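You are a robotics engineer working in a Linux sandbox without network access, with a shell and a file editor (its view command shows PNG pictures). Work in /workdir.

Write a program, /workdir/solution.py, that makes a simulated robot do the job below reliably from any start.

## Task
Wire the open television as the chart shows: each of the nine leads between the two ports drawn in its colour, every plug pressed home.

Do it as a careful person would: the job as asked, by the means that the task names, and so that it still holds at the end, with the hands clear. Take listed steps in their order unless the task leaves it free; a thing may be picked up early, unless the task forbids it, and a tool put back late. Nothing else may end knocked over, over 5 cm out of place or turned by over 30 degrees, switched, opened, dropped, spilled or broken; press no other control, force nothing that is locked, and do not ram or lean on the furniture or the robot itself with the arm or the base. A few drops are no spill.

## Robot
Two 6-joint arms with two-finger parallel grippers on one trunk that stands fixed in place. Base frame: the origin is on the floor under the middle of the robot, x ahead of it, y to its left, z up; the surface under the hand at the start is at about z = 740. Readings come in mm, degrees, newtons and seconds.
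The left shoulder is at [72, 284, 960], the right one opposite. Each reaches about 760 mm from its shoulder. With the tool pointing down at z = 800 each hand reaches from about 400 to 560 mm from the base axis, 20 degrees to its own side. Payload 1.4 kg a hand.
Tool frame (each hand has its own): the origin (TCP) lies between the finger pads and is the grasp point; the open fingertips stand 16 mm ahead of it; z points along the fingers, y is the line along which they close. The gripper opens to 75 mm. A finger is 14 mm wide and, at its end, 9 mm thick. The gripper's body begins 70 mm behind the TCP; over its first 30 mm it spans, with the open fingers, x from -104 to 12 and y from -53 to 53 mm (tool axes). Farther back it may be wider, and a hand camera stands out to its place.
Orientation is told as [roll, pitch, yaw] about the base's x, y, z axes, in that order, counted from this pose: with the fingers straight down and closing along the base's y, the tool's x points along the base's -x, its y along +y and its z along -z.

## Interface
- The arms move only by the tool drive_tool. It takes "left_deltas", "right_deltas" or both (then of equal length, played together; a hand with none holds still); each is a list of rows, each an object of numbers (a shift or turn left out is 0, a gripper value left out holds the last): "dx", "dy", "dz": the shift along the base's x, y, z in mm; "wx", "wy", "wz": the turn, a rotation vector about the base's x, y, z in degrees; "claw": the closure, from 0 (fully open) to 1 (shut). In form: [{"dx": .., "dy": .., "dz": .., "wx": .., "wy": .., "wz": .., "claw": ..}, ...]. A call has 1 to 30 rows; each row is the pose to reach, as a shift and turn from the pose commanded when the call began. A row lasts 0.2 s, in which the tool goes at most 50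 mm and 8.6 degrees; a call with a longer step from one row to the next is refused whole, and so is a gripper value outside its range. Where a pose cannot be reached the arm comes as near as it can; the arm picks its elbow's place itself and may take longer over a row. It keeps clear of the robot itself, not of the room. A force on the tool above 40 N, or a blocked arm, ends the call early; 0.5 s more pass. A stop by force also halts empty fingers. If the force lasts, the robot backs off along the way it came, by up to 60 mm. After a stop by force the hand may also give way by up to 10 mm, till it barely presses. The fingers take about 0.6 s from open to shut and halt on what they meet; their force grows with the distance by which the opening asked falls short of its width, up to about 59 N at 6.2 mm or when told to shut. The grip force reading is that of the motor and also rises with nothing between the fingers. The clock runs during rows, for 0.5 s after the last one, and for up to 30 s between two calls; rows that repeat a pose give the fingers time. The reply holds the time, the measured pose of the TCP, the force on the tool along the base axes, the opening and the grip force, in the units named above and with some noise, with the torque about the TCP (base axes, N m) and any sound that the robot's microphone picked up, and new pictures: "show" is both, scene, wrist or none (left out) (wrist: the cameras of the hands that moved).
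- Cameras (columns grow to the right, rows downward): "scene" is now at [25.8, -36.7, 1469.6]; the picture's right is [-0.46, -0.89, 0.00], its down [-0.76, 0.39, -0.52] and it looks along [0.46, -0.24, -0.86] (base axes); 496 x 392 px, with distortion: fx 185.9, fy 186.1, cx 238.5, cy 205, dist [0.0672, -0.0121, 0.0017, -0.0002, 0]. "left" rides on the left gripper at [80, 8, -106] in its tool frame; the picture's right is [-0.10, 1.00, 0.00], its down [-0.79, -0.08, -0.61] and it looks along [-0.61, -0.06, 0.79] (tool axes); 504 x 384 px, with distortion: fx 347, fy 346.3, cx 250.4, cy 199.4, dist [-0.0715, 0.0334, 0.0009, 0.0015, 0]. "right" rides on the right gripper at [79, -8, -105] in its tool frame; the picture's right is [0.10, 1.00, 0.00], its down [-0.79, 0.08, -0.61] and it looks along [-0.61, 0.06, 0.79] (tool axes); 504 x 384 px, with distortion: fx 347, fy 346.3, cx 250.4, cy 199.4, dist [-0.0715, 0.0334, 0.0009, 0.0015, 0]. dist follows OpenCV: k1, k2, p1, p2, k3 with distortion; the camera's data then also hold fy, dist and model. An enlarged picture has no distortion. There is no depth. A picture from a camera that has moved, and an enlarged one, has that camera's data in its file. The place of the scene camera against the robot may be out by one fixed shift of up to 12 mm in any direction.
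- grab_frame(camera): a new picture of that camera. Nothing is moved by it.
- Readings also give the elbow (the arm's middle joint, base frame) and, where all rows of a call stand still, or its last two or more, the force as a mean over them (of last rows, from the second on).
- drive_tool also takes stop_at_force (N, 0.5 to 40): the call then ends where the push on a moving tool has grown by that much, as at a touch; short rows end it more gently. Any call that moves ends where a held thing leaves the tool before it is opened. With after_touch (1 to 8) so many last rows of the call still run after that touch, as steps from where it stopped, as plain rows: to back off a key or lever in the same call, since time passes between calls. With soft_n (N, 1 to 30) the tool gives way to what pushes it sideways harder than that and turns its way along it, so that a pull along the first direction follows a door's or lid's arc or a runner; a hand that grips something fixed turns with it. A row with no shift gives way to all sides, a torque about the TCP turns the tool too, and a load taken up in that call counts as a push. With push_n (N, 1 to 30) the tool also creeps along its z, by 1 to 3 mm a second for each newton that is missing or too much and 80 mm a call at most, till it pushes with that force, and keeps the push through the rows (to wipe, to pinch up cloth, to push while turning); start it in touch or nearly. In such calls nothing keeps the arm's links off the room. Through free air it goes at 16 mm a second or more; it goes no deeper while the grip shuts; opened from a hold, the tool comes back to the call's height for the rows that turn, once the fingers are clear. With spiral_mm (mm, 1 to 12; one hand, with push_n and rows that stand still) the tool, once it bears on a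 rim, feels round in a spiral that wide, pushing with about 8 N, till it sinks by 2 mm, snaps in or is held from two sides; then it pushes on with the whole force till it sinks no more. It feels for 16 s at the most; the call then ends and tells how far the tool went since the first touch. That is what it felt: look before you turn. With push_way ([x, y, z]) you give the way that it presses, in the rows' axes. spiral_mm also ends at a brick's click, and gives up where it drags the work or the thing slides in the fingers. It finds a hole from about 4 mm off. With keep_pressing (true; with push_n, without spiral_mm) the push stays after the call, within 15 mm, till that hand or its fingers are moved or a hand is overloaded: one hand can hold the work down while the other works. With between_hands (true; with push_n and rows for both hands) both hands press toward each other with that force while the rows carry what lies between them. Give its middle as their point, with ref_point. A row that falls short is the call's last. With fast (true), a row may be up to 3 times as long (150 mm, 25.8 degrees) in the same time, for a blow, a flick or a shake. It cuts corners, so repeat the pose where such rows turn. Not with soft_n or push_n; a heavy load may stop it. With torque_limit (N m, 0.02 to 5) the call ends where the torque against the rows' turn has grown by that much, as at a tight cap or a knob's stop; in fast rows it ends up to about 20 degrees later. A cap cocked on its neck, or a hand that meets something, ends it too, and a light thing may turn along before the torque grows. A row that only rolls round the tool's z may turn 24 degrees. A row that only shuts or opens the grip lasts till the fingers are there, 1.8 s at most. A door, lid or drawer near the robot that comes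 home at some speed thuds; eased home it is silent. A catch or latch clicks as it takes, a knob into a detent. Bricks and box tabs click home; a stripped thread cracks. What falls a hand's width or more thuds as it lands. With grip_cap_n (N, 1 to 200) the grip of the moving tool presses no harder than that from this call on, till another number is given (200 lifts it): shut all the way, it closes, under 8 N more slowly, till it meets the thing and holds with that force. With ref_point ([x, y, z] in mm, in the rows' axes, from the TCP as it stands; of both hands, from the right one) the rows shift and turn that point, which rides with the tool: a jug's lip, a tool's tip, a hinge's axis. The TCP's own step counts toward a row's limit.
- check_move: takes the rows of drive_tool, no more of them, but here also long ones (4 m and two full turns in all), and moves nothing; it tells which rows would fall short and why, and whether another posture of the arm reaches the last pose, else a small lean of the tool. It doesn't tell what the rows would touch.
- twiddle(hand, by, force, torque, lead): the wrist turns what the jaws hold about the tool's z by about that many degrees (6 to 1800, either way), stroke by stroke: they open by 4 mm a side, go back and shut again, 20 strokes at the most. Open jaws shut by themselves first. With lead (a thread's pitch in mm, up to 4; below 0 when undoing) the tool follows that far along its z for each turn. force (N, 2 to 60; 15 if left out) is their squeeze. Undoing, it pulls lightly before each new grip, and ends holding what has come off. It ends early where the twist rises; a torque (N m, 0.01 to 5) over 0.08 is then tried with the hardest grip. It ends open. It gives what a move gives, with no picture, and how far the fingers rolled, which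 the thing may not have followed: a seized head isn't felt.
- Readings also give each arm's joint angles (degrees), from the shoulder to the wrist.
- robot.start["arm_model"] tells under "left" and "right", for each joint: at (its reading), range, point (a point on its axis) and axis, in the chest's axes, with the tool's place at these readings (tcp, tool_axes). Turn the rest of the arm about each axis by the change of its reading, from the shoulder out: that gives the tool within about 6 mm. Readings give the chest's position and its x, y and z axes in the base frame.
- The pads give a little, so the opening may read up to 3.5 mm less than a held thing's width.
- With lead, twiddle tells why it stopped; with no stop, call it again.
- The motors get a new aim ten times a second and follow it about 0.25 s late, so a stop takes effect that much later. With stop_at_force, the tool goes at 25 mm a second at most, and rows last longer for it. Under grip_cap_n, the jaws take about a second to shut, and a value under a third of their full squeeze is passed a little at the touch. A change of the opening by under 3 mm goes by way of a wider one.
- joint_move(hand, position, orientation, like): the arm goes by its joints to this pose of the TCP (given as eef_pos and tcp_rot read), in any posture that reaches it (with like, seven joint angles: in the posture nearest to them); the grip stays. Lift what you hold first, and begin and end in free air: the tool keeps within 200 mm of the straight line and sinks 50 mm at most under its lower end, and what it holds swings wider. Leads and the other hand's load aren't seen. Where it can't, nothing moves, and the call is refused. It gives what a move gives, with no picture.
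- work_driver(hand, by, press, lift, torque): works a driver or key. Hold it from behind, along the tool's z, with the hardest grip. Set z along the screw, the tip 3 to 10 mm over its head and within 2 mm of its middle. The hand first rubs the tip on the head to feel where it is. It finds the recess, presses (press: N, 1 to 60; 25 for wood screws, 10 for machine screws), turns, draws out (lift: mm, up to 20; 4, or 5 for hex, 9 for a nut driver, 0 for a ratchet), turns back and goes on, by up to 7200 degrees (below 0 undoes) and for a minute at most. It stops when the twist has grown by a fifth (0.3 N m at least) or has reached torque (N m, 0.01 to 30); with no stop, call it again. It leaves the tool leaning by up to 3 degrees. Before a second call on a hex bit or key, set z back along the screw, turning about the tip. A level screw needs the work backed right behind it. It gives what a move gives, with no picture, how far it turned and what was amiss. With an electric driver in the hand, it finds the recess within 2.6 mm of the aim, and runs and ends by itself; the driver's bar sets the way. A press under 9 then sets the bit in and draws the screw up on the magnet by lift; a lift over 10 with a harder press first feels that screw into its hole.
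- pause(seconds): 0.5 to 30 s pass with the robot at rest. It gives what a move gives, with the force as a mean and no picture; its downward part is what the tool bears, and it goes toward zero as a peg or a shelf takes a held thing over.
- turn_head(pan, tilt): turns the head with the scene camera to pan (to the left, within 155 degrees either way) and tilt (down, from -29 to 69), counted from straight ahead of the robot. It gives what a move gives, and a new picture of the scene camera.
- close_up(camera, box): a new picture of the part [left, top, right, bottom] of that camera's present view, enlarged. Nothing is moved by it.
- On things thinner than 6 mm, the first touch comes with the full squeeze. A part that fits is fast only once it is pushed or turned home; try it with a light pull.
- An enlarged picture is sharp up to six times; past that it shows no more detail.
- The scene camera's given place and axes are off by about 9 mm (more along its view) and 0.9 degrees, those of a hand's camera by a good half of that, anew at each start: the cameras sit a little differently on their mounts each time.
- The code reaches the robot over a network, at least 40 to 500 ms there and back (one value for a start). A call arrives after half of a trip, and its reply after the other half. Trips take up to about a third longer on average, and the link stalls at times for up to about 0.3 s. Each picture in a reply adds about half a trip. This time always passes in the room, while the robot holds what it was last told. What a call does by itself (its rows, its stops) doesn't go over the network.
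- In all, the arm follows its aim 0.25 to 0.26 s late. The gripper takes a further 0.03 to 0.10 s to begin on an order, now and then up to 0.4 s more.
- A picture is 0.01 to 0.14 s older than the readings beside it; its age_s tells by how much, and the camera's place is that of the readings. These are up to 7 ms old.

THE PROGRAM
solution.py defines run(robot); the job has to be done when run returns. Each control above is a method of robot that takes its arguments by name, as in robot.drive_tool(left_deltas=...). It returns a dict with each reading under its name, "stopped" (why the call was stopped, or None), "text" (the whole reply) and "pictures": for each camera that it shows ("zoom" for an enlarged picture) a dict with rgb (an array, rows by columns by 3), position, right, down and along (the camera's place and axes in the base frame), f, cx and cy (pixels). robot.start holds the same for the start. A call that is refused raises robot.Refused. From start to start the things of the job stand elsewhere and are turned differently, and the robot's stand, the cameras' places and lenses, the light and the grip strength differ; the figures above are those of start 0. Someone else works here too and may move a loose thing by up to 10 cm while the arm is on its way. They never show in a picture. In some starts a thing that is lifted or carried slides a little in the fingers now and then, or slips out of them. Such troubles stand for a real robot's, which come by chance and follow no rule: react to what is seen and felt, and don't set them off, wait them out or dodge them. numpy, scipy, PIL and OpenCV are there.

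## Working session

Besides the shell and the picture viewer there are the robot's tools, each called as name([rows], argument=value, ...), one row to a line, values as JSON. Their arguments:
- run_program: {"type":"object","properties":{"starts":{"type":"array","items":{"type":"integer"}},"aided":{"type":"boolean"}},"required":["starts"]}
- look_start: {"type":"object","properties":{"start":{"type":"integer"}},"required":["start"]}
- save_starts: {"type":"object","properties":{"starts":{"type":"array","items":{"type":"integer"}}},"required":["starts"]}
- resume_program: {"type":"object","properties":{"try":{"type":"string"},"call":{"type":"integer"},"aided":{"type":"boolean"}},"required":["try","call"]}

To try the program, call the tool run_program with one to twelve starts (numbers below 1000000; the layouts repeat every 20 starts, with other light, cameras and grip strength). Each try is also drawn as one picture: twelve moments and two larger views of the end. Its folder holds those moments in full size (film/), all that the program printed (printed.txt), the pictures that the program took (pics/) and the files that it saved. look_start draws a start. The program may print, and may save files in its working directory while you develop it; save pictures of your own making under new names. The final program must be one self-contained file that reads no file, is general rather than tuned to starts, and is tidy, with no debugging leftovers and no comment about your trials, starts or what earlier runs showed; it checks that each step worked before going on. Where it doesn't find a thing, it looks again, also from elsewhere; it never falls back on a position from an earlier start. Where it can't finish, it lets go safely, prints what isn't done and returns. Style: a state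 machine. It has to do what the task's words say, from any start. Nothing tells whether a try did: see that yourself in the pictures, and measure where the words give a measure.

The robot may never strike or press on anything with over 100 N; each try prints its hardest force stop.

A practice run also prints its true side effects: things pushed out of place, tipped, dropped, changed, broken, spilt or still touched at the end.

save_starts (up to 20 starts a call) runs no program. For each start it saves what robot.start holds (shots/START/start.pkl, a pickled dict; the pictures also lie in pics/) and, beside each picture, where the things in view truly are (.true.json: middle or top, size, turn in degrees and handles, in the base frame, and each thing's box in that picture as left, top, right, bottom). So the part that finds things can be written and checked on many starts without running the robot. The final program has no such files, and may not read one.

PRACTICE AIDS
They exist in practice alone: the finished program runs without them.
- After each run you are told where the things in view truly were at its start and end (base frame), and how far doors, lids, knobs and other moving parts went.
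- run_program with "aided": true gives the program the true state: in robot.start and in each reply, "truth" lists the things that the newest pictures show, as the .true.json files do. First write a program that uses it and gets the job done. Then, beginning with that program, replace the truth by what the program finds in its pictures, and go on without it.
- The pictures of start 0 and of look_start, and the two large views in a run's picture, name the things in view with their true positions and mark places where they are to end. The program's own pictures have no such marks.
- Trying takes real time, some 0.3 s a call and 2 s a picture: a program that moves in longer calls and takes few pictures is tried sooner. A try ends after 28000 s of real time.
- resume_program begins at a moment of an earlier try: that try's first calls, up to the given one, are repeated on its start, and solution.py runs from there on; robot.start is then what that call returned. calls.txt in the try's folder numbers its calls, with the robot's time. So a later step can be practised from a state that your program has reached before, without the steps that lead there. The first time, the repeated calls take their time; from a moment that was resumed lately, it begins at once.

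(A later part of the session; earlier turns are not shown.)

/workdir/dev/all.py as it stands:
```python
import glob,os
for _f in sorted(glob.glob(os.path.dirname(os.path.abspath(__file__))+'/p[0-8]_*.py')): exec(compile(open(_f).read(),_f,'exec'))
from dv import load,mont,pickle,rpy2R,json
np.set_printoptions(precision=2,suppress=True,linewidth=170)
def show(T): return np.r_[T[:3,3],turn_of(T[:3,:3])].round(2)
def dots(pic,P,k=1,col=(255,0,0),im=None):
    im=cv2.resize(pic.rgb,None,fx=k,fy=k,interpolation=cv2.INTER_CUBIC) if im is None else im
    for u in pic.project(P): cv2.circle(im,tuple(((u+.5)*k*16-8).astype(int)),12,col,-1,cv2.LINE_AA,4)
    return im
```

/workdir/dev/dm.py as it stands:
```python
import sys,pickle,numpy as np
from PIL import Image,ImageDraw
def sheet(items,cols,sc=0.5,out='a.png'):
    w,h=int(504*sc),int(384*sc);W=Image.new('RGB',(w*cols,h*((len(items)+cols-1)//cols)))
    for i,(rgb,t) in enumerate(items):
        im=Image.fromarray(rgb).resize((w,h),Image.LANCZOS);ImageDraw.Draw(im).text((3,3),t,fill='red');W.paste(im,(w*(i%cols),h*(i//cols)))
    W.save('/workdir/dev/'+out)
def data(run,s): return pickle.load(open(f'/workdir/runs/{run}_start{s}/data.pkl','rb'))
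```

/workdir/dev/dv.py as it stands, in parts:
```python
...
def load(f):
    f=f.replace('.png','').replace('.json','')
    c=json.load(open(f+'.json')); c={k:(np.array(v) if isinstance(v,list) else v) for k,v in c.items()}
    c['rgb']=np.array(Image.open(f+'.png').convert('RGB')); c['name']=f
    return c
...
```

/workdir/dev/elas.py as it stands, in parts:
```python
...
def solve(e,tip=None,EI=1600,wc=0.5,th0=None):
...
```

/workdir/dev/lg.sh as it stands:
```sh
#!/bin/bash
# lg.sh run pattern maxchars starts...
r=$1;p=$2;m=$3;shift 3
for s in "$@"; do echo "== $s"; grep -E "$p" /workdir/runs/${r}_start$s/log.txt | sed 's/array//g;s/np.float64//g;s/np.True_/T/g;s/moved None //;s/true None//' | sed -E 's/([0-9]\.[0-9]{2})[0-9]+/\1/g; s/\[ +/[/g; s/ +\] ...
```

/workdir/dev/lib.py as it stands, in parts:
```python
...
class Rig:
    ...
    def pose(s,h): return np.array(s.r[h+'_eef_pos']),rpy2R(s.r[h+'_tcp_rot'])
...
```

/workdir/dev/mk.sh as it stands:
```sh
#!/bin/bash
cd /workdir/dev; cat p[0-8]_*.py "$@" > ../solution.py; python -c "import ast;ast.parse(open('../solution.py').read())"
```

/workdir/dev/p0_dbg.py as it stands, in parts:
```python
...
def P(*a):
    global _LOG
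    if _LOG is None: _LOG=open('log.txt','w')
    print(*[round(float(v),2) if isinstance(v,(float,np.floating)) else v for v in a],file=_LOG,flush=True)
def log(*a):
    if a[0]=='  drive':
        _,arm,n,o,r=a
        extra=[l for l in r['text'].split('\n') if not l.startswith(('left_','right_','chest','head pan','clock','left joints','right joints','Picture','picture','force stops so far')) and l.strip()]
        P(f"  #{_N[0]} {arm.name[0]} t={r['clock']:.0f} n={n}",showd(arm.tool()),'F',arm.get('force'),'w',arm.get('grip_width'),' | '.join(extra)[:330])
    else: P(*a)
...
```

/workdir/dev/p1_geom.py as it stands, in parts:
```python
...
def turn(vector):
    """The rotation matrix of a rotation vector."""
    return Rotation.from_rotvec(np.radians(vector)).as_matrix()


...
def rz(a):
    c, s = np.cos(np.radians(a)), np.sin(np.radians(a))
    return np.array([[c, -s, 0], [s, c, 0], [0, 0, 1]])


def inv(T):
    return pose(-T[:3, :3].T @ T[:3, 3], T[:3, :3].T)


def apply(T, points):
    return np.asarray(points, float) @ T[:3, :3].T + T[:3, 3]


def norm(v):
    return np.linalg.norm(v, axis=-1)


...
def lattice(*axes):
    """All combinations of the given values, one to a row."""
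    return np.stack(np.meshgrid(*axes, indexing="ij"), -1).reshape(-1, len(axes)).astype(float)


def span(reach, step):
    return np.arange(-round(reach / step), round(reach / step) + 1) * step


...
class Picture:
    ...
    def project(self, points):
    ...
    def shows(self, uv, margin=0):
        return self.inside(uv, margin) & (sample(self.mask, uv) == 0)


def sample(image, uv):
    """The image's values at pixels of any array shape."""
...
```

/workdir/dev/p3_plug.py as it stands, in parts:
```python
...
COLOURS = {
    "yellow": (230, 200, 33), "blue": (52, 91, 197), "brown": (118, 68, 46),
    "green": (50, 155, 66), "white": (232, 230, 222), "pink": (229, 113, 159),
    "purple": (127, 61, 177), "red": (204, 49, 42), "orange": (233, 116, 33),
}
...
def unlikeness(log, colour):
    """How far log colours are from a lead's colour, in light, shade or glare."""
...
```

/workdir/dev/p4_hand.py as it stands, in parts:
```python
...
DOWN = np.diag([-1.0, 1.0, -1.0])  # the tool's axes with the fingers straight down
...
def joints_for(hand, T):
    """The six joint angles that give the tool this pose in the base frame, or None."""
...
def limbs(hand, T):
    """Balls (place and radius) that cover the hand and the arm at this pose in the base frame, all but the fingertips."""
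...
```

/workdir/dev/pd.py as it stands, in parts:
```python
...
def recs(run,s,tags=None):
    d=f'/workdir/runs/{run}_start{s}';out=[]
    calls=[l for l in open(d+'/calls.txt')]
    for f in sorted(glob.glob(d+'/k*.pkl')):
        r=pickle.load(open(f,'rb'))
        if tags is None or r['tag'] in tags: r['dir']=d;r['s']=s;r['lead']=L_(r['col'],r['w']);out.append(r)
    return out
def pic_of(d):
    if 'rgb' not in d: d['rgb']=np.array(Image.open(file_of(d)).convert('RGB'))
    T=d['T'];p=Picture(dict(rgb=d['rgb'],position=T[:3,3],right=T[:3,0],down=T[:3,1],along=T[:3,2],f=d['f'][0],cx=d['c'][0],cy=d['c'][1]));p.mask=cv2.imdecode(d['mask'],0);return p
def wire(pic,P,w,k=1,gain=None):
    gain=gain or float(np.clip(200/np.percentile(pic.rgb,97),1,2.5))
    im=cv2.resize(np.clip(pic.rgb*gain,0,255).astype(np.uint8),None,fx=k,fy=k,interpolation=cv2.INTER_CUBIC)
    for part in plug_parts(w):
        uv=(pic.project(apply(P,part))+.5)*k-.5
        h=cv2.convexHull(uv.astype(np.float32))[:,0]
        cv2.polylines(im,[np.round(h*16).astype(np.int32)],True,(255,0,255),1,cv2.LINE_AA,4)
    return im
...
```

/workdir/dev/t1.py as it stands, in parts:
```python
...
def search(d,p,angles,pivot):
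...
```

```bash
cd /workdir/dev; cat > sg.py <<'E'
import glob,re,sys,numpy as np,collections
C=collections.defaultdict(list)
for d in sorted(glob.glob(f'/workdir/runs/{sys.argv[1]}_start*')):
    k=0;last=None
    for l in open(d+'/log.txt'):
        if l.startswith('STATE'): _,st,col,t=l.split();k=0;last=None
        m=re.match(r'sight (\w+) (\d+) \[(.*)\] (\S+)',l)
        if m:
            r=int(m[2]);v=np.array(list(map(float,m[3].split())));sh=float(m[4])
            if sh>0.55 or r==130:
                C[st,m[1],k].append((sh>0.55,np.linalg.norm(v[:3]),np.linalg.norm(v[3:]),sh));k+=1
for key in sorted(C):
    a=np.array(C[key]);ok=a[a[:,0]>0]
    if len(a)>5 and len(ok): print(key,len(a),'fail',len(a)-len(ok),'mm',np.percentile(ok[:,1],[50,90,100]).round(1),'deg',np.percentile(ok[:,2],[50,90,100]).round(1),'sh',np.percentile(ok[:,3],[10,50]).round(2))
E
python sg.py 046
```

```text
('give', 'left', 0) 26 fail 19 mm [ 5.5 16.1 20.7] deg [1.1 2.2 3. ] sh [0.61 0.85]
('give', 'right', 1) 26 fail 0 mm [ 1.5 12.  19.3] deg [0.2 2.3 4.4] sh [0.75 0.83]
('hand_over', 'left', 0) 74 fail 49 mm [ 5.7 42.3 99.8] deg [1.4 3.5 6. ] sh [0.6  0.72]
('hand_over', 'right', 1) 74 fail 0 mm [ 8.7 13.7 18.6] deg [1.1 2.8 4.1] sh [0.76 0.85]
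('insert', 'left', 0) 114 fail 1 mm [ 4.3 11.7 19.6] deg [1.3 2.8 4.7] sh [0.7  0.82]
('insert', 'left', 1) 110 fail 0 mm [ 0.7  1.3 23.3] deg [0.2 0.7 3.5] sh [0.69 0.8 ]
('insert', 'left', 2) 8 fail 0 mm [1.3 3.3 5.7] deg [0.4 1.  1.3] sh [0.6  0.68]
('pick', 'right', 0) 143 fail 5 mm [ 5.  14.1 26.1] deg [0.8 3.1 5.1] sh [0.82 0.91]
('stand', 'right', 0) 199 fail 5 mm [ 3.6 13.2 18.6] deg [0.5 1.5 4.7] sh [0.87 0.95]
('take', 'left', 0) 198 fail 40 mm [ 4.8 17.9 46.4] deg [1.6 3.6 5.5] sh [0.7  0.87]
('take', 'left', 1) 195 fail 8 mm [ 3.2 13.7 47.4] deg [1.3 3.7 5.5] sh [0.7  0.82]
```

```bash
cd /workdir/dev; cat > st.py <<'E'
import sys,re
from pd import *
run=sys.argv[1];it=[];rows=[]
for d in sorted(glob.glob(f'/workdir/runs/{run}_start*')):
    s=d.split('start')[-1];seen=set();buf=[];st=None
    for l in list(open(d+'/log.txt'))+['STATE x x 0']:
        if l.startswith('STATE'):
            if st=='take' and col not in seen:
                seen.add(col);ks=[int(b.split()[1]) for b in buf if b.startswith('close')];fail=any(b.startswith('SETBACK') for b in buf)
                if ks:
                    rs=[pickle.load(open(d+f'/k{k:04d}close.pkl','rb')) for k in ks];r=rs[0] if fail else rs[-1];P=r['P'];e=Rotation.from_matrix(rz(90)@P[:3,:3]@DOWN).as_euler('zyx',degrees=True)
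                    if not fail: rows.append([*P[:2,3],*e,*[x['share'] for x in rs]])
                    else:
                        print(s,col,P[:3,3].round(0),e.round(0),[round(x['share'],2) for x in rs],[b for b in buf if b.startswith('SETBACK')][0][13:60],r['truth'] and r['truth'][2])
                        for r in (rs[0],rs[-1]): r['dir']=d;it.append((wire(pic_of(r),r['P'],r['w']),f"{s} {r['n']} {col} {r['share']:.2f}"))
            _,st,col,t=l.split();buf=[]
        else: buf.append(l.strip())
rows=np.array(rows);print(len(rows),'x y twist tilt roll shares');print(np.percentile(rows,[0,5,25,50,75,95,100],axis=0))
if it: sheet(it[:30],6,0.52)
E
python st.py 046
```

```text
42 yellow [ 61. -74. -18.] [  5. -21.  -0.] [0.65, 0.45] its plug isn't where it should be 8
42 orange [ 67. -70. -18.] [  4. -20.   1.] [0.55, 0.55, 0.5] its plug isn't where it should be None
43 pink [ 57. -67. -18.] [ 19. -21.   2.] [0.43] its plug isn't where it should be None
43 white [ 55. -74. -18.] [ -4. -29. -11.] [0.56, 0.46] its plug isn't where it should be 16
44 brown [ 58. -97. -18.] [  0. -21.  -6.] [0.54, 0.47] its plug isn't where it should be 36
45 yellow [ 61. -61. -18.] [ 9. -1. -1.] [0.76, 0.84, 0.82, 0.8] the fingers missed its plug 2
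45 green [ 51. -55. -18.] [-18.   5.   2.] [0.49] its plug isn't where it should be 2
47 brown [ 76. -53. -18.] [ 5. -9.  9.] [0.43] its plug isn't where it should be 76
51 brown [ 71. -59. -18.] [-13.  -9. -12.] [0.37] its plug isn't where it should be 74
51 white [ 60. -61. -18.] [  8. -10.   1.] [0.65, 0.59, 0.49] its plug isn't where it should be 8
52 white [ 60. -68. -18.] [  2. -21.  -4.] [0.55, 0.46] its plug isn't where it should be 12
53 white [ 57. -94. -18.] [ 4. -2.  0.] [0.48] its plug isn't where it should be 1
53 blue [ 63. -74. -18.] [ 19. -24.   9.] [0.6, 0.41] its plug isn't where it should be 18
58 white [ 78. -62. -18.] [-15.  12.  -9.] [0.36] its plug isn't where it should be 90
59 brown [ 61. -71. -18.] [ 17. -18.   5.] [0.94, 0.67, 0.5, 0.39] its plug isn't where it should be 20
61 x y twist tilt roll shares
[[ 51.91 -79.91  -0.47 -34.44  -3.01   0.61   0.57   0.54   0.54]
 [ 54.05 -75.36   2.08 -19.95  -0.32   0.67   0.66   0.57   0.62]
 [ 58.82 -72.3    3.72 -15.78   0.79   0.74   0.75   0.7    0.69]
 [ 61.54 -69.15   6.74 -11.47   1.19   0.81   0.81   0.78   0.78]
 [ 63.29 -63.1    9.67  -7.73   2.08   0.87   0.86   0.84   0.86]
 [ 65.36 -57.87  12.61   0.98   4.41   0.94   0.93   0.92   0.94]
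 [ 67.92 -56.82  18.73   4.44   6.     0.96   0.95   0.94   0.96]]
```

View /workdir/dev/a.png

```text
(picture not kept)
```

```bash
cd /workdir/dev; ./mk.sh; ls -la p[0-8]_*.py; W=170 ./lg.sh 046 'STATE|held|sight|picked' 100000 47 51 44 | tr ';' '\n' | grep -A9 -m3 'STATE stand brown' | cut -c1-150 | head -50
```

```text
-rw-r--r-- 1 agent agent  3200 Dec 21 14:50 p0_dbg.py
-rw-r--r-- 1 agent agent 10475 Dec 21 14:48 p1_geom.py
-rw-r--r-- 1 agent agent  6620 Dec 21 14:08 p2_tv.py
-rw-r--r-- 1 agent agent  9872 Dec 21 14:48 p3_plug.py
-rw-r--r-- 1 agent agent  5029 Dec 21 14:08 p4_hand.py
-rw-r--r-- 1 agent agent 10963 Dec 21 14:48 p5_arm.py
-rw-r--r-- 1 agent agent 13764 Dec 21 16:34 p6_work.py
-rw-r--r-- 1 agent agent 11506 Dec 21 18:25 p7_job.py
-rw-r--r-- 1 agent agent   151 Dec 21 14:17 p8_dbg.py
STATE stand brown 374.6
sight right 20 [-10.2 9.8 -4.5 1.1 0.4 0.1] 0.89
 held 186 a -88.04 grip [20.7 -0.2 12.4] moved [1. 0.4 -0.7] sh 0.91 tilt 72.52 true 74
STATE take brown 387.0
sight left 20 [-2.1 -0.2 -1.9 -0.7 0.7 -0.3] 0.95
sight left 0 [2.1 0.2 0.2 -0. -0.5 0.1] 0.89
STATE recover brown 398.3
STATE resume brown 405.8
STATE stand brown 412.2
sight right 20 [-0.7 -0.4 -0.5 -0.2 0.2 0.2] 0.88
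 held 204 a -87.9 grip [20.7 -0.2 12.3] moved [-0. 0.1 -0.] sh 0.89 tilt 73.72 true 76
STATE take brown 422.2
sight left 20 [-4.2 -0.2 0.4 -0. 1.4 -0.] 0.95
sight left 0 [4.3 -0. -0.1 0.1 -1.4 0.1] 0.93
STATE carry brown 448.5
 held 224 a 0.4 grip [1.7 0.1 13.7] moved [0.6 0.2 0.4] sh 0.82 tilt 16.34 true 16
STATE insert brown 457.8
sight left 20 [3.8 -10.8 -3.7 2. -0.2 -0.3] 0.81
--
STATE stand brown 300.9
sight right 20 [-3.6 4. -4.3 0.4 -1.4 0.] 0.95
 held 146 a -84.48 grip [19.2 0.3 10.7] moved [0.4 0.4 -0.3] sh 0.92 tilt 68.15 true 72
STATE take brown 313.7
sight left 20 [8.4 5.3 6. -3. -1.1 -0.7] 0.84
sight left 0 [-5.4 0.1 2.4 1.3 2.1 1.] 0.78
STATE recover brown 330.3
STATE resume brown 338.6
STATE stand brown 345.4
sight right 20 [1.2 0.8 -0.7 0.2 0.1 0.1] 0.97
```

```bash
cd /workdir/dev; grep -B3 -m1 'SETBACK take the fingers missed' ../runs/046_start45/log.txt | cut -c1-200; cat ../runs/046_start*/log.txt | grep -B1 'fingers missed' | grep '#' | sed -E 's/.* w ([0-9.]+).*/\1/' | tr '\n' ' '; cat > fill.py <<'E'
from pd import *
import collections,random
def fill(pic,T,lead):
    pts=lattice([0],span(lead.width/2-1.5,1),np.arange(-22,-9,1.0))
    uv=pic.project(apply(T,pts));ok=pic.shows(uv)
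    if ok.sum()<5: return 0
    lg=sample(pic.log,uv[ok]);c=np.array([unlikeness(lg,n) for n in COLOURS])
    return float((c.argmin(0)==list(COLOURS).index(lead.colour)).mean())
C=collections.defaultdict(list)
for s in (40,42,44,45,47,51,52,53):
    rs=recs('046',s,('close','lying','held'));random.seed(1)
    for r in random.sample(rs,min(len(rs),130)):
        if r['share']>0.62: C[r['col'],r['tag']].append(fill(pic_of(r),r['P'],r['lead']))
for k in sorted(C): print(k,len(C[k]),np.percentile(C[k],[0,5,25,50]).round(2))
E
time python fill.py
```

```text
  #1233 l t=2445 n=15 [ 61.5 -53.6  35.   -8.2  -7.7 -80. ] F [-0.4  1.3 -0.6] w 34.7 left hand out of reach, approached as far as the arm can: row 1 (row 1: the arm would meet the other arm; short by
  close 1234 [ 59.5 -60.6 -17.7] tilt 1.11 hd -97.06 moved [ 0.   0.  -0.   0.1 -0.   0.1] sh 0.8 true 2
  #1235 l t=2446 n=1 [ 61.4 -53.7  35.   -8.1  -7.6 -80.1] F [-1.   1.4  0.1] w 1.0 stops so far: 2, the hardest at 40 N
SETBACK take the fingers missed its plug
0.1 9.7 0.1 0.0 0.0 0.0 12.7 0.0 0.0 0.2 1.0 0.0 0.0 9.4 0.0 32.3 0.0 0.2 0.0 ('blue', 'close') 45 [0.   0.89 0.94 1.  ]
('blue', 'held') 60 [0.83 0.95 0.99 1.  ]
('blue', 'lying') 21 [1. 1. 1. 1.]
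('brown', 'close') 48 [0.82 0.87 0.95 1.  ]
('brown', 'held') 43 [0.91 0.93 1.   1.  ]
('brown', 'lying') 20 [0.95 0.96 1.   1.  ]
('green', 'close') 12 [0.   0.08 0.97 1.  ]
('green', 'held') 21 [0.92 0.92 1.   1.  ]
('green', 'lying') 9 [1. 1. 1. 1.]
('orange', 'close') 22 [0.89 0.93 0.95 0.98]
('orange', 'held') 25 [0.   0.77 0.9  0.92]
('orange', 'lying') 12 [0.99 0.99 1.   1.  ]
('pink', 'close') 45 [0.1  0.31 0.96 1.  ]
('pink', 'held') 46 [0.03 0.65 0.89 1.  ]
('pink', 'lying') 26 [0.69 1.   1.   1.  ]
('purple', 'close') 39 [0.   0.94 0.97 1.  ]
('purple', 'held') 51 [0.82 0.89 0.97 1.  ]
('purple', 'lying') 23 [0.99 0.99 1.   1.  ]
('red', 'close') 28 [0.   0.83 0.93 0.97]
('red', 'held') 43 [0.55 0.75 0.88 0.97]
('red', 'lying') 25 [1. 1. 1. 1.]
('white', 'close') 18 [0.93 0.96 1.   1.  ]
('white', 'held') 32 [0.64 0.77 0.99 1.  ]
('white', 'lying') 7 [1. 1. 1. 1.]
('yellow', 'close') 18 [0.91 0.91 0.99 1.  ]
('yellow', 'held') 27 [0.86 0.86 1.   1.  ]
('yellow', 'lying') 19 [1. 1. 1. 1.]
real	0m33.906s
user	0m27.966s
sys	0m2.373s
```

```bash
cd /workdir/dev; python - <<'E'
import glob,re,collections
for d in sorted(glob.glob('/workdir/runs/046_start*')):
    s=d.split('start')[-1];o=collections.Counter();ex={}
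    for l in open(d+'/log.txt'):
        if l.startswith('STATE'): _,st,col,t=l.split()
        for m in set(re.findall(r'\(row \d+: ([^;]*);',l)): o[st,m[-28:]]+=1;ex[st,m[-28:]]=col[:3]
    print(s,' | '.join(f'{k[0]} {ex[k]} {k[1]} x{v}' for k,v in o.items()))
E
sed -i 's/^C=coll.*/C=collections.defaultdict(list);it=[]/; s/^        if r\[.share.\]>0.62: .*/        if r["share"]>0.62:\n            f=fill(pic_of(r),r["P"],r["lead"])\n            if f<0.7: it.append((wire(pic_of(r),r["P"],r["w"]),f"{s} {r[\x27n\x27]} {r[\x27col\x27]} {r[\x27share\x27]:.2f} f{f:.2f}"))/; s/^for k in sorted.*/print(len(it));sheet(it[:18],6,0.5)/' fill.py; python fill.py
```

```text
40 give_up yel arm would meet the other arm x4
42 choose yel s end (1 is at the shoulder) x2
43 recover blu s end (1 is at the shoulder) x2 | insert red  would meet the robot's body x7 | recover yel  that pose from this posture x2 | pick yel  that pose from this posture x1 | insert ora arm would meet the other arm x1 | recover ora arm would meet the other arm x11
44 hand_over ora arm would meet the other arm x1 | insert ora arm would meet the other arm x1 | recover ora arm would meet the other arm x9
45 take bro s end (1 is at the shoulder) x1 | recover bro s end (1 is at the shoulder) x1 | give_up bro  that pose from this posture x1 | pick whi s end (1 is at the shoulder) x1 | take yel arm would meet the other arm x5
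47 take bro arm would meet the other arm x4 | give_up yel arm would meet the other arm x4
49 insert pin  would meet the robot's body x1 | resume pin  would meet the robot's body x1 | pick whi  would meet the robot's body x3 | give_up yel arm would meet the other arm x4
51 take yel the arm is stretched x2 | take yel arm would meet the other arm x1 | give_up yel arm would meet the other arm x4
52 
53 recover yel s end (1 is at the shoulder) x1
58 pick whi  would meet the robot's body x1
59 insert bro  would meet the robot's body x8 | resume bro  would meet the robot's body x1 | recover bro  would meet the robot's body x6
20
```

View /workdir/dev/a.png

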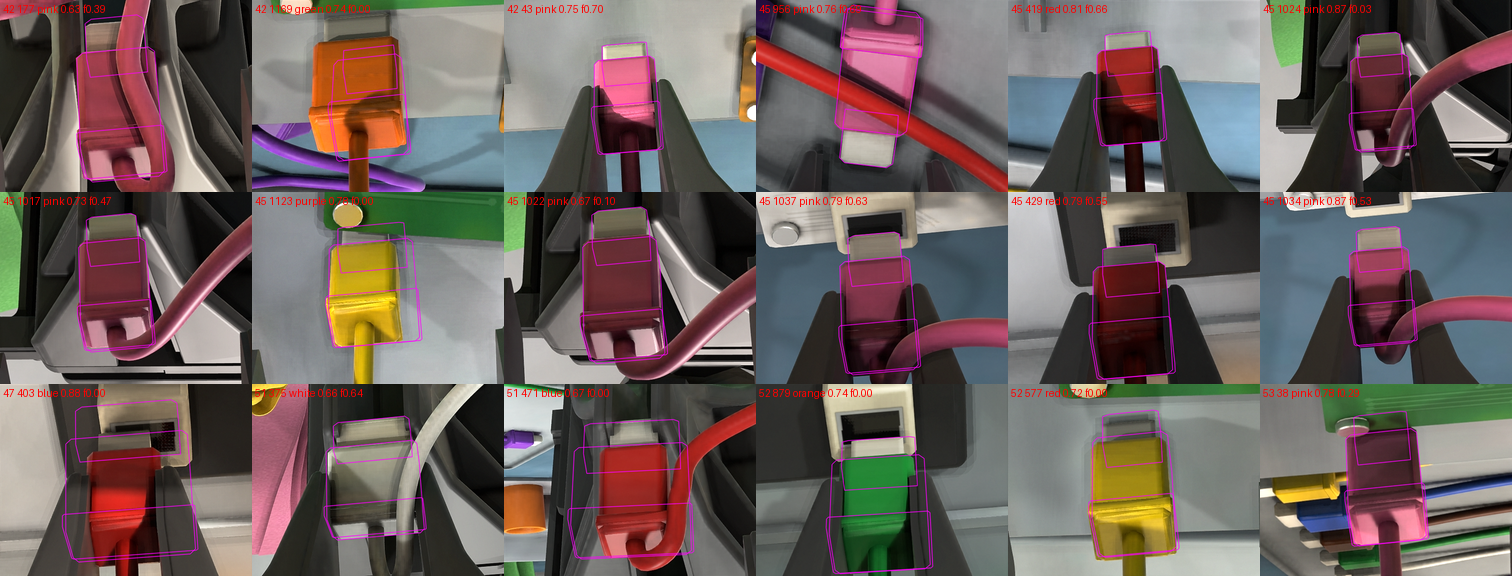

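```bash
cd /workdir/dev; cat elas.py; grep -h -m1 'take.*\|meet the other' /dev/null; grep -h 'meet the other' ../runs/046_start4[57]/log.txt ../runs/046_start51/log.txt | cut -c1-260 | sed -E 's/F \[.*hand out of reach, approached as far as the arm can//' | head -16
```

```text
import numpy as np
from scipy.optimize import minimize
N=20;L=202.;ds=L/N
def shape(th,e):
    seg=np.c_[np.cos(th),np.sin(th)]*ds;p=np.vstack([[0,0],np.cumsum(seg,0)])
    return np.vstack([p,p[-1]+24.2*seg[-1]/ds])
def solve(e,tip=None,EI=1600,wc=0.5,th0=None):
    e=np.radians(e)
    def E(th):
        p=shape(th,e);d=np.diff(np.r_[e,th]);d[0]*=2**.5
        return EI/2*(d@d)/ds+wc*p[1:-1,1].mean()+(p[-2,1]*.6+p[-1,1]*.4)
    th0=np.linspace(e,-1.3,N) if th0 is None else th0
    cons=[] if tip is None else [dict(type='eq',fun=lambda th:shape(th,e)[-1]-tip)]
    r=minimize(E,th0,method='SLSQP',constraints=cons,options=dict(maxiter=500,ftol=1e-10))
    return r.x,shape(r.x,e),r.fun
if __name__=='__main__':
  for e in (0,20,40):
    th,p,_=solve(e);print('free',e,p[-1].round(),'tilt',(90+np.degrees(th[-1])).round())
  for e,D,h in [(0,80,170),(0,100,160),(0,120,140),(10,130,120),(20,130,100),(20,140,80),(30,130,70),(30,140,60),(30,150,50),(40,130,50),(40,140,40),(40,120,50),(40,150,30),(40,160,30),(40,140,20),(30,120,80),(20,120,100)]:
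    tip=np.array([D,-h],float);th,p,E0=solve(e,tip)
    fx=(solve(e,tip+[.5,0],th0=th)[2]-E0)/.5;fz=(solve(e,tip+[0,.5],th0=th)[2]-E0)/.5
    print(e,D,h,'tilt %.0f apex %.0f at %.0f  fx %.2f fz %.2f mu %.2f'%(90+np.degrees(th[-1]),p[:,1].max()+h,D-p[p[:,1].argmax(),0],fx,fz,fx/fz))
  #1227 l t=2440 n=12 [ 61.3 -55.2  36.2  -9.1  -8.5 -81.4] : row 3 (row 3: the arm would meet the other arm; short by 4.0 mm and 1.0 degrees) | stops so far: 2, the hardest at 4
  #1228 l t=2441 n=11 [ 61.4 -53.6  35.   -8.2  -7.7 -80. ] : row 2 (row 2: the arm would meet the other arm; short by 5.0 mm and 1.0 degrees) | stops so far: 2, the hardest at 4
  #1230 l t=2443 n=11 [ 61.5 -53.6  35.   -8.2  -7.7 -80. ] : row 1 (row 1: the arm would meet the other arm; short by 15.0 mm and 1.0 degrees) | stops so far: 2, the hardest at 
  #1232 l t=2444 n=15 [ 61.5 -53.6  35.   -8.2  -7.7 -80. ] : row 1 (row 1: the arm would meet the other arm; short by 4.0 mm and 0.0 degrees) | stops so far: 2, the hardest at 4
  #1233 l t=2445 n=15 [ 61.5 -53.6  35.   -8.2  -7.7 -80. ] : row 1 (row 1: the arm would meet the other arm; short by 5.0 mm and 0.0 degrees) | stops so far: 2, the hardest at 4
  #193 l t=397 n=11 [ 63.4 -56.7  66.5  -8.2  -8.5 -90. ] : row 1 (row 1: the arm would meet the other arm; short by 4.0 mm and 0.0 degrees)
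  #194 l t=398 n=11 [ 64.1 -57.4  65.2  -8.1  -8.5 -89.9] : row 1 (row 1: the arm would meet the other arm; short by 4.0 mm and 0.0 degrees)
  #211 l t=430 n=11 [ 62.8 -53.9  63.6  -8.9  -9.1 -89.8] : row 1 (row 1: the arm would meet the other arm; short by 4.0 mm and 1.0 degrees)
  #212 l t=431 n=11 [ 62.8 -53.9  63.6  -9.   -9.2 -89.8] : row 1 (row 1: the arm would meet the other arm; short by 5.0 mm and 1.0 degrees)
  #926 r t=1863 n=30 [  37.7 -168.6  242.7    5.    -8.3  -12.1] : row 22 (row 22: the arm would meet the other arm; short by 2.0 mm and 4.0 degrees)
  #928 r t=1865 n=26 [  37.7 -168.5  242.8    5.    -8.3  -12.1] : row 1 (row 1: the arm would meet the other arm; short by 16.0 mm and 3.0 degrees)
  #930 r t=1866 n=26 [  37.8 -168.4  242.8    5.    -8.3  -12.1] : row 1 (row 1: the arm would meet the other arm; short by 15.0 mm and 3.0 degrees)
  #932 r t=1867 n=26 [  37.8 -168.4  242.9    5.    -8.3  -12.1] : row 1 (row 1: the arm would meet the other arm; short by 15.0 mm and 3.0 degrees)
  #847 l t=1709 n=6 [122.6   1.8 182.8  -2.5 -47.8 -78.7] : row 1 (row 1: the arm would meet the other arm; short by 6.0 mm and 3.0 degrees) | stops so far: 2, the hardest at 40 
  #869 r t=1752 n=30 [  83.5 -295.4  230.4   18.9   -4.2  -92.2] : row 10 (row 10: the arm would meet the other arm; short by 12.0 mm and 1.0 degrees) | stops so far: 4, the h
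  #871 r t=1755 n=30 [  97.3 -305.6  281.3   16.7  -14.   -83.4] : row 6 (row 6: the arm would meet the other arm; short by 6.0 mm and 4.0 degrees) | stops so far: 4, the hard
```

```bash
cd /workdir/dev; cat > ap.py <<'E'
import re
from pd import *
B=[];OK=[]
def near(L,R):
    a,b=limbs('left',L),limbs('right',R);D=norm(a[:,None,:3]-b[:,:3])-a[:,None,3]-b[:,3];i,j=np.unravel_index(D.argmin(),D.shape);return round(D.min()),int(i),len(a),int(j),len(b)
for s in (40,43,44,45,47,49,51):
    d=f'/workdir/runs/046_start{s}';base=pickle.load(open(sorted(glob.glob(d+'/k*.pkl'))[3],'rb'))['base'];P={};last=None
    for l in open(d+'/log.txt'):
        if l.startswith('STATE'): _,st,col,t=l.split()
        m=re.match(r'  #(\d+) (.) t=\S+ n=\d+ \[(.*?)\]',l)
        if m:
            v=np.array(m[3].split(),float);P[m[2]]=inv(base)@pose(v[:3],turn(v[3:])@DOWN)
            if len(P)==2:
                if 'meet the other' in l:
                    k=(s,st,col,near(P['l'],P['r']))
                    if k[:3]!=last: print(k,np.round(joints_for('left',P['l'])) if joints_for('left',P['l']) is not None else None,np.round(joints_for('right',P['r'])) if joints_for('right',P['r']) is not None else None)
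                    last=k[:3]
                elif st=='take' and 'n=1 ' in l: OK.append(near(P['l'],P['r']))
print(sorted(OK)[:30])
E
python ap.py
```

```text
(40, 'give_up', 'yellow', (-2, 3, 24, 2, 24)) [ 53.  18.  80.  52.  79. -34.] [14.  7. 80. 81. 87. 30.]
(43, 'insert', 'orange', (24, 20, 24, 2, 24)) [ 49.  46.  66.  52. 109.  45.] [16. 16. 82. 77. 88. 17.]
(43, 'recover', 'orange', (24, 20, 24, 2, 24)) [ 49.  46.  66.  52. 109.  45.] [16. 16. 82. 77. 88. 17.]
(44, 'hand_over', 'orange', (28, 22, 24, 2, 24)) [ 56.  56.  45.  64. 111.  54.] [ 7.  9. 94. 77. 90.  6.]
(44, 'insert', 'orange', (20, 20, 24, 2, 24)) [ 58.  55.  53.  57. 113.  56.] [ 6. 10. 94. 77. 90.  6.]
(44, 'recover', 'orange', (20, 20, 24, 2, 24)) [ 58.  55.  53.  57. 113.  56.] [ 6. 10. 94. 77. 90.  6.]
(45, 'take', 'yellow', (40, 20, 24, 0, 24)) [ 50.  47.  73.  49.  84. -23.] [  1.  19. 107.  54.  82.  83.]
(47, 'take', 'brown', (39, 3, 24, 0, 24)) [ 57.  51.  60.  58.  86. -24.] [-12.  19. 113.  54.  74.  70.]
(47, 'give_up', 'yellow', (-45, 3, 24, 2, 24)) [ 55.  43.  43.  78.  84. -25.] [14.  1. 93. 76. 87. 17.]
(49, 'give_up', 'yellow', (-32, 3, 24, 2, 24)) [ 61.  29.  64.  74.  86. -27.] [21.  0. 91. 79. 87. 26.]
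(51, 'take', 'yellow', (69, 3, 24, 0, 24)) [ 47.  19.  92.  25.  92. -37.] [ -9.  15. 113.  55.  78.  83.]
(51, 'give_up', 'yellow', (143, 3, 24, 0, 24)) [ 50.  11.  96.  28. 101. -46.] [-21.   4.  95.  70.  76.  74.]
[(-15, 3, 24, 0, 24), (-1, 3, 24, 0, 24), (4, 3, 24, 0, 24), (16, 3, 24, 0, 24), (21, 3, 24, 0, 24), (38, 20, 24, 0, 24), (48, 19, 24, 0, 24), (51, 19, 24, 0, 24), (54, 20, 24, 0, 24), (67, 19, 24, 0, 24), (67, 20, 24, 0, 24), (67, 20, 24, 0, 24), (72, 3, 24, 0, 24), (73, 3, 24, 1, 24), (73, 3, 24, 1, 24), (74, 3, 24, 1, 24), (74, 3, 24, 1, 24), (75, 3, 24, 1, 24), (77, 3, 24, 0, 24), (77, 3, 24, 1, 24), (77, 3, 24, 1, 24), (77, 3, 24, 1, 24), (78, 3, 24, 0, 24), (80, 3, 24, 0, 24), (80, 3, 24, 1, 24), (80, 3, 24, 1, 24), (80, 3, 24, 1, 24), (81, 3, 24, 1, 24), (81, 3, 24, 1, 24), (83, 3, 24, 0, 24)]
```

```bash
cd /workdir/dev; cat > el2.py <<'E'
from elas import *
for e in (15,20,30):
    th,p,_=solve(e);print('free',e,p[-1].round(),'tilt',(90+np.degrees(th[-1])).round())
for e,D,h in [(15,53,197),(15,75,182),(15,112,150),(20,138,105),(20,128,105),(20,148,105),(20,138,95),(20,138,115),(30,138,105),(30,138,95),(30,145,90),(30,132,100),(25,138,100),(30,150,80),(30,140,80)]:
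    tip=np.array([D,-h],float);th,p,E0=solve(e,tip)
    fx=(solve(e,tip+[.5,0],th0=th)[2]-E0)/.5;fz=(solve(e,tip+[0,.5],th0=th)[2]-E0)/.5
    print(e,D,h,'tilt %.0f apex %.0f at %.0f  fx %.2f fz %.2f mu %.2f'%(90+np.degrees(th[-1]),p[:,1].max()+h,D-p[p[:,1].argmax(),0],fx,fz,fx/fz), 'maxcurv r=%.0f'%(ds/abs(np.diff(th)).max()))
E
python el2.py
```

```text
free 15 [  54. -200.] tilt 1.0
free 20 [  56. -198.] tilt 1.0
free 30 [  60. -193.] tilt 1.0
15 53 197 tilt -3 apex 198 at 43  fx -0.05 fz 0.41 mu -0.12 maxcurv r=29
15 75 182 tilt -6 apex 183 at 65  fx -0.07 fz 1.02 mu -0.07 maxcurv r=41
15 112 150 tilt -5 apex 153 at 92  fx -0.16 fz 1.41 mu -0.11 maxcurv r=82
20 138 105 tilt -3 apex 117 at 79  fx -0.31 fz 1.54 mu -0.20 maxcurv r=71
20 128 105 tilt -12 apex 118 at 69  fx -0.26 fz 1.55 mu -0.17 maxcurv r=65
20 148 105 tilt 5 apex 117 at 89  fx -0.36 fz 1.53 mu -0.24 maxcurv r=78
20 138 95 tilt -6 apex 111 at 70  fx -0.32 fz 1.56 mu -0.21 maxcurv r=64
20 138 115 tilt 0 apex 124 at 89  fx -0.29 fz 1.51 mu -0.19 maxcurv r=80
30 138 105 tilt 1 apex 121 at 80  fx -0.30 fz 1.47 mu -0.20 maxcurv r=76
30 138 95 tilt -2 apex 115 at 71  fx -0.32 fz 1.50 mu -0.21 maxcurv r=69
30 145 90 tilt 3 apex 111 at 78  fx -0.36 fz 1.50 mu -0.24 maxcurv r=70
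30 132 100 tilt -6 apex 118 at 75  fx -0.28 fz 1.50 mu -0.19 maxcurv r=69
25 138 100 tilt -3 apex 116 at 80  fx -0.31 fz 1.52 mu -0.21 maxcurv r=70
30 150 80 tilt 5 apex 106 at 74  fx -0.41 fz 1.50 mu -0.27 maxcurv r=67
30 140 80 tilt -4 apex 107 at 65  fx -0.36 fz 1.53 mu -0.24 maxcurv r=61
```

```bash
cd /workdir/dev; python - <<'E'
import glob,re,collections,numpy as np
S=collections.defaultdict(list);U=collections.defaultdict(list)
for d in sorted(glob.glob('/workdir/runs/046_start*')):
    s=d.split('start')[-1];low=[]
    for l in open(d+'/log.txt'):
        if l.startswith('stands'):
            for c,k,st,v in re.findall(r'([a-z]{3})(\d+)(\*?)=([\d.]+)',l):
                (S if st else U)[c+k].append(float(v))
                if st and float(v)<0.6: low.append(f"{c}{k}={v}")
            last=l
    print(s,re.search(r'\{.*\}',last)[0],' '.join(low[-8:]))
for k in S: print(k,'seated',np.percentile(S[k],[0,10,50]).round(2),'empty',np.percentile(U[k],[50,90,100]).round(2))
E
grep -n 'pop' ../runs/046_start52/log.txt | grep -v stands | cut -c1-200; grep -n 'STATE' ../runs/046_start52/log.txt | tail -22 | tr '\n' ' '
```

```text
40 {'snap': 5, 'pop': 2} 
42 {'snap': 8, 'pop': 3, 'thud': 5} pin14=0.37 pin14=0.37 pin14=0.37 pin14=0.37 pin14=0.38 pin14=0.37 pin14=0.38 pin14=0.37
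43 {'snap': 7} 
44 {'snap': 13, 'pop': 1} 
45 {'snap': 7, 'pop': 3, 'thud': 3} blu13=0.00 blu13=0.00 blu13=0.00 blu13=0.00 blu13=0.00 blu13=0.00 blu13=0.00 blu13=0.00
47 {'snap': 8, 'pop': 2} 
49 {'snap': 4} 
51 {'snap': 11} 
52 {'snap': 16, 'pop': 1} yel1=0.00 yel1=0.00 yel1=0.00
53 {'snap': 9, 'pop': 1} 
58 {'snap': 6, 'pop': 1, 'thud': 1} 
59 {'snap': 2} 
blu13 seated [0. 0. 1.] empty [0. 0. 0.]
blu16 seated [1. 1. 1.] empty [0.   0.04 0.24]
pur12 seated [1. 1. 1.] empty [0. 0. 0.]
pin14 seated [0.37 0.4  1.  ] empty [0.   0.01 0.02]
pin17 seated [0.98 1.   1.  ] empty [0.   0.09 0.09]
bro3 seated [1. 1. 1.] empty [0.6  0.67 0.73]
bro7 seated [0.96 0.97 0.99] empty [0.44 0.65 0.76]
whi10 seated [0.98 0.98 0.99] empty [0.28 0.38 0.39]
whi9 seated [0.99 1.   1.  ] empty [0.53 0.58 0.62]
red2 seated [0.97 0.98 0.99] empty [0. 0. 0.]
red6 seated [1. 1. 1.] empty [0. 0. 0.]
pur15 seated [1. 1. 1.] empty [0.   0.05 0.52]
yel1 seated [0. 0. 0.] empty [0. 0. 0.]
yel5 seated [1. 1. 1.] empty [0. 0. 0.]
ora8 seated [1. 1. 1.] empty [0. 0. 0.]
ora11 seated [1. 1. 1.] empty [0.31 0.38 0.4 ]
gre0 seated [1. 1. 1.] empty [0.   0.   0.01]
gre4 seated [1. 1. 1.] empty [0.48 0.55 0.6 ]
1070:  #787 l t=1528 n=11 [  2.7  95.5 150.5 -24.8 -49.3 -50.5] F [-0.5 -1.5  1.2] w 60.2 heard: pop
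1069:STATE hand_over yellow 1525.5 1091:STATE insert yellow 1560.1 1117:STATE choose yellow 1591.0 1122:STATE find orange 1596.6 1125:STATE pick orange 1599.9 1147:STATE stand orange 1645.0 1155:STATE take orange 1660.2 1172:STATE carry orange 1687.0 1179:STATE insert orange 1694.1 1207:STATE hand_over orange 1728.4 1229:STATE insert orange 1767.2 1257:STATE choose orange 1799.5 1262:STATE find green 1806.7 1265:STATE pick green 1810.1 1287:STATE stand green 1854.0 1295:STATE take green 1869.0 1313:STATE carry green 1900.7 1320:STATE insert green 1908.1 1366:STATE hand_over green 1959.8 1387:STATE insert green 1998.7 1438:STATE choose green 2059.1 1443:STATE finish None 2065.1 
```

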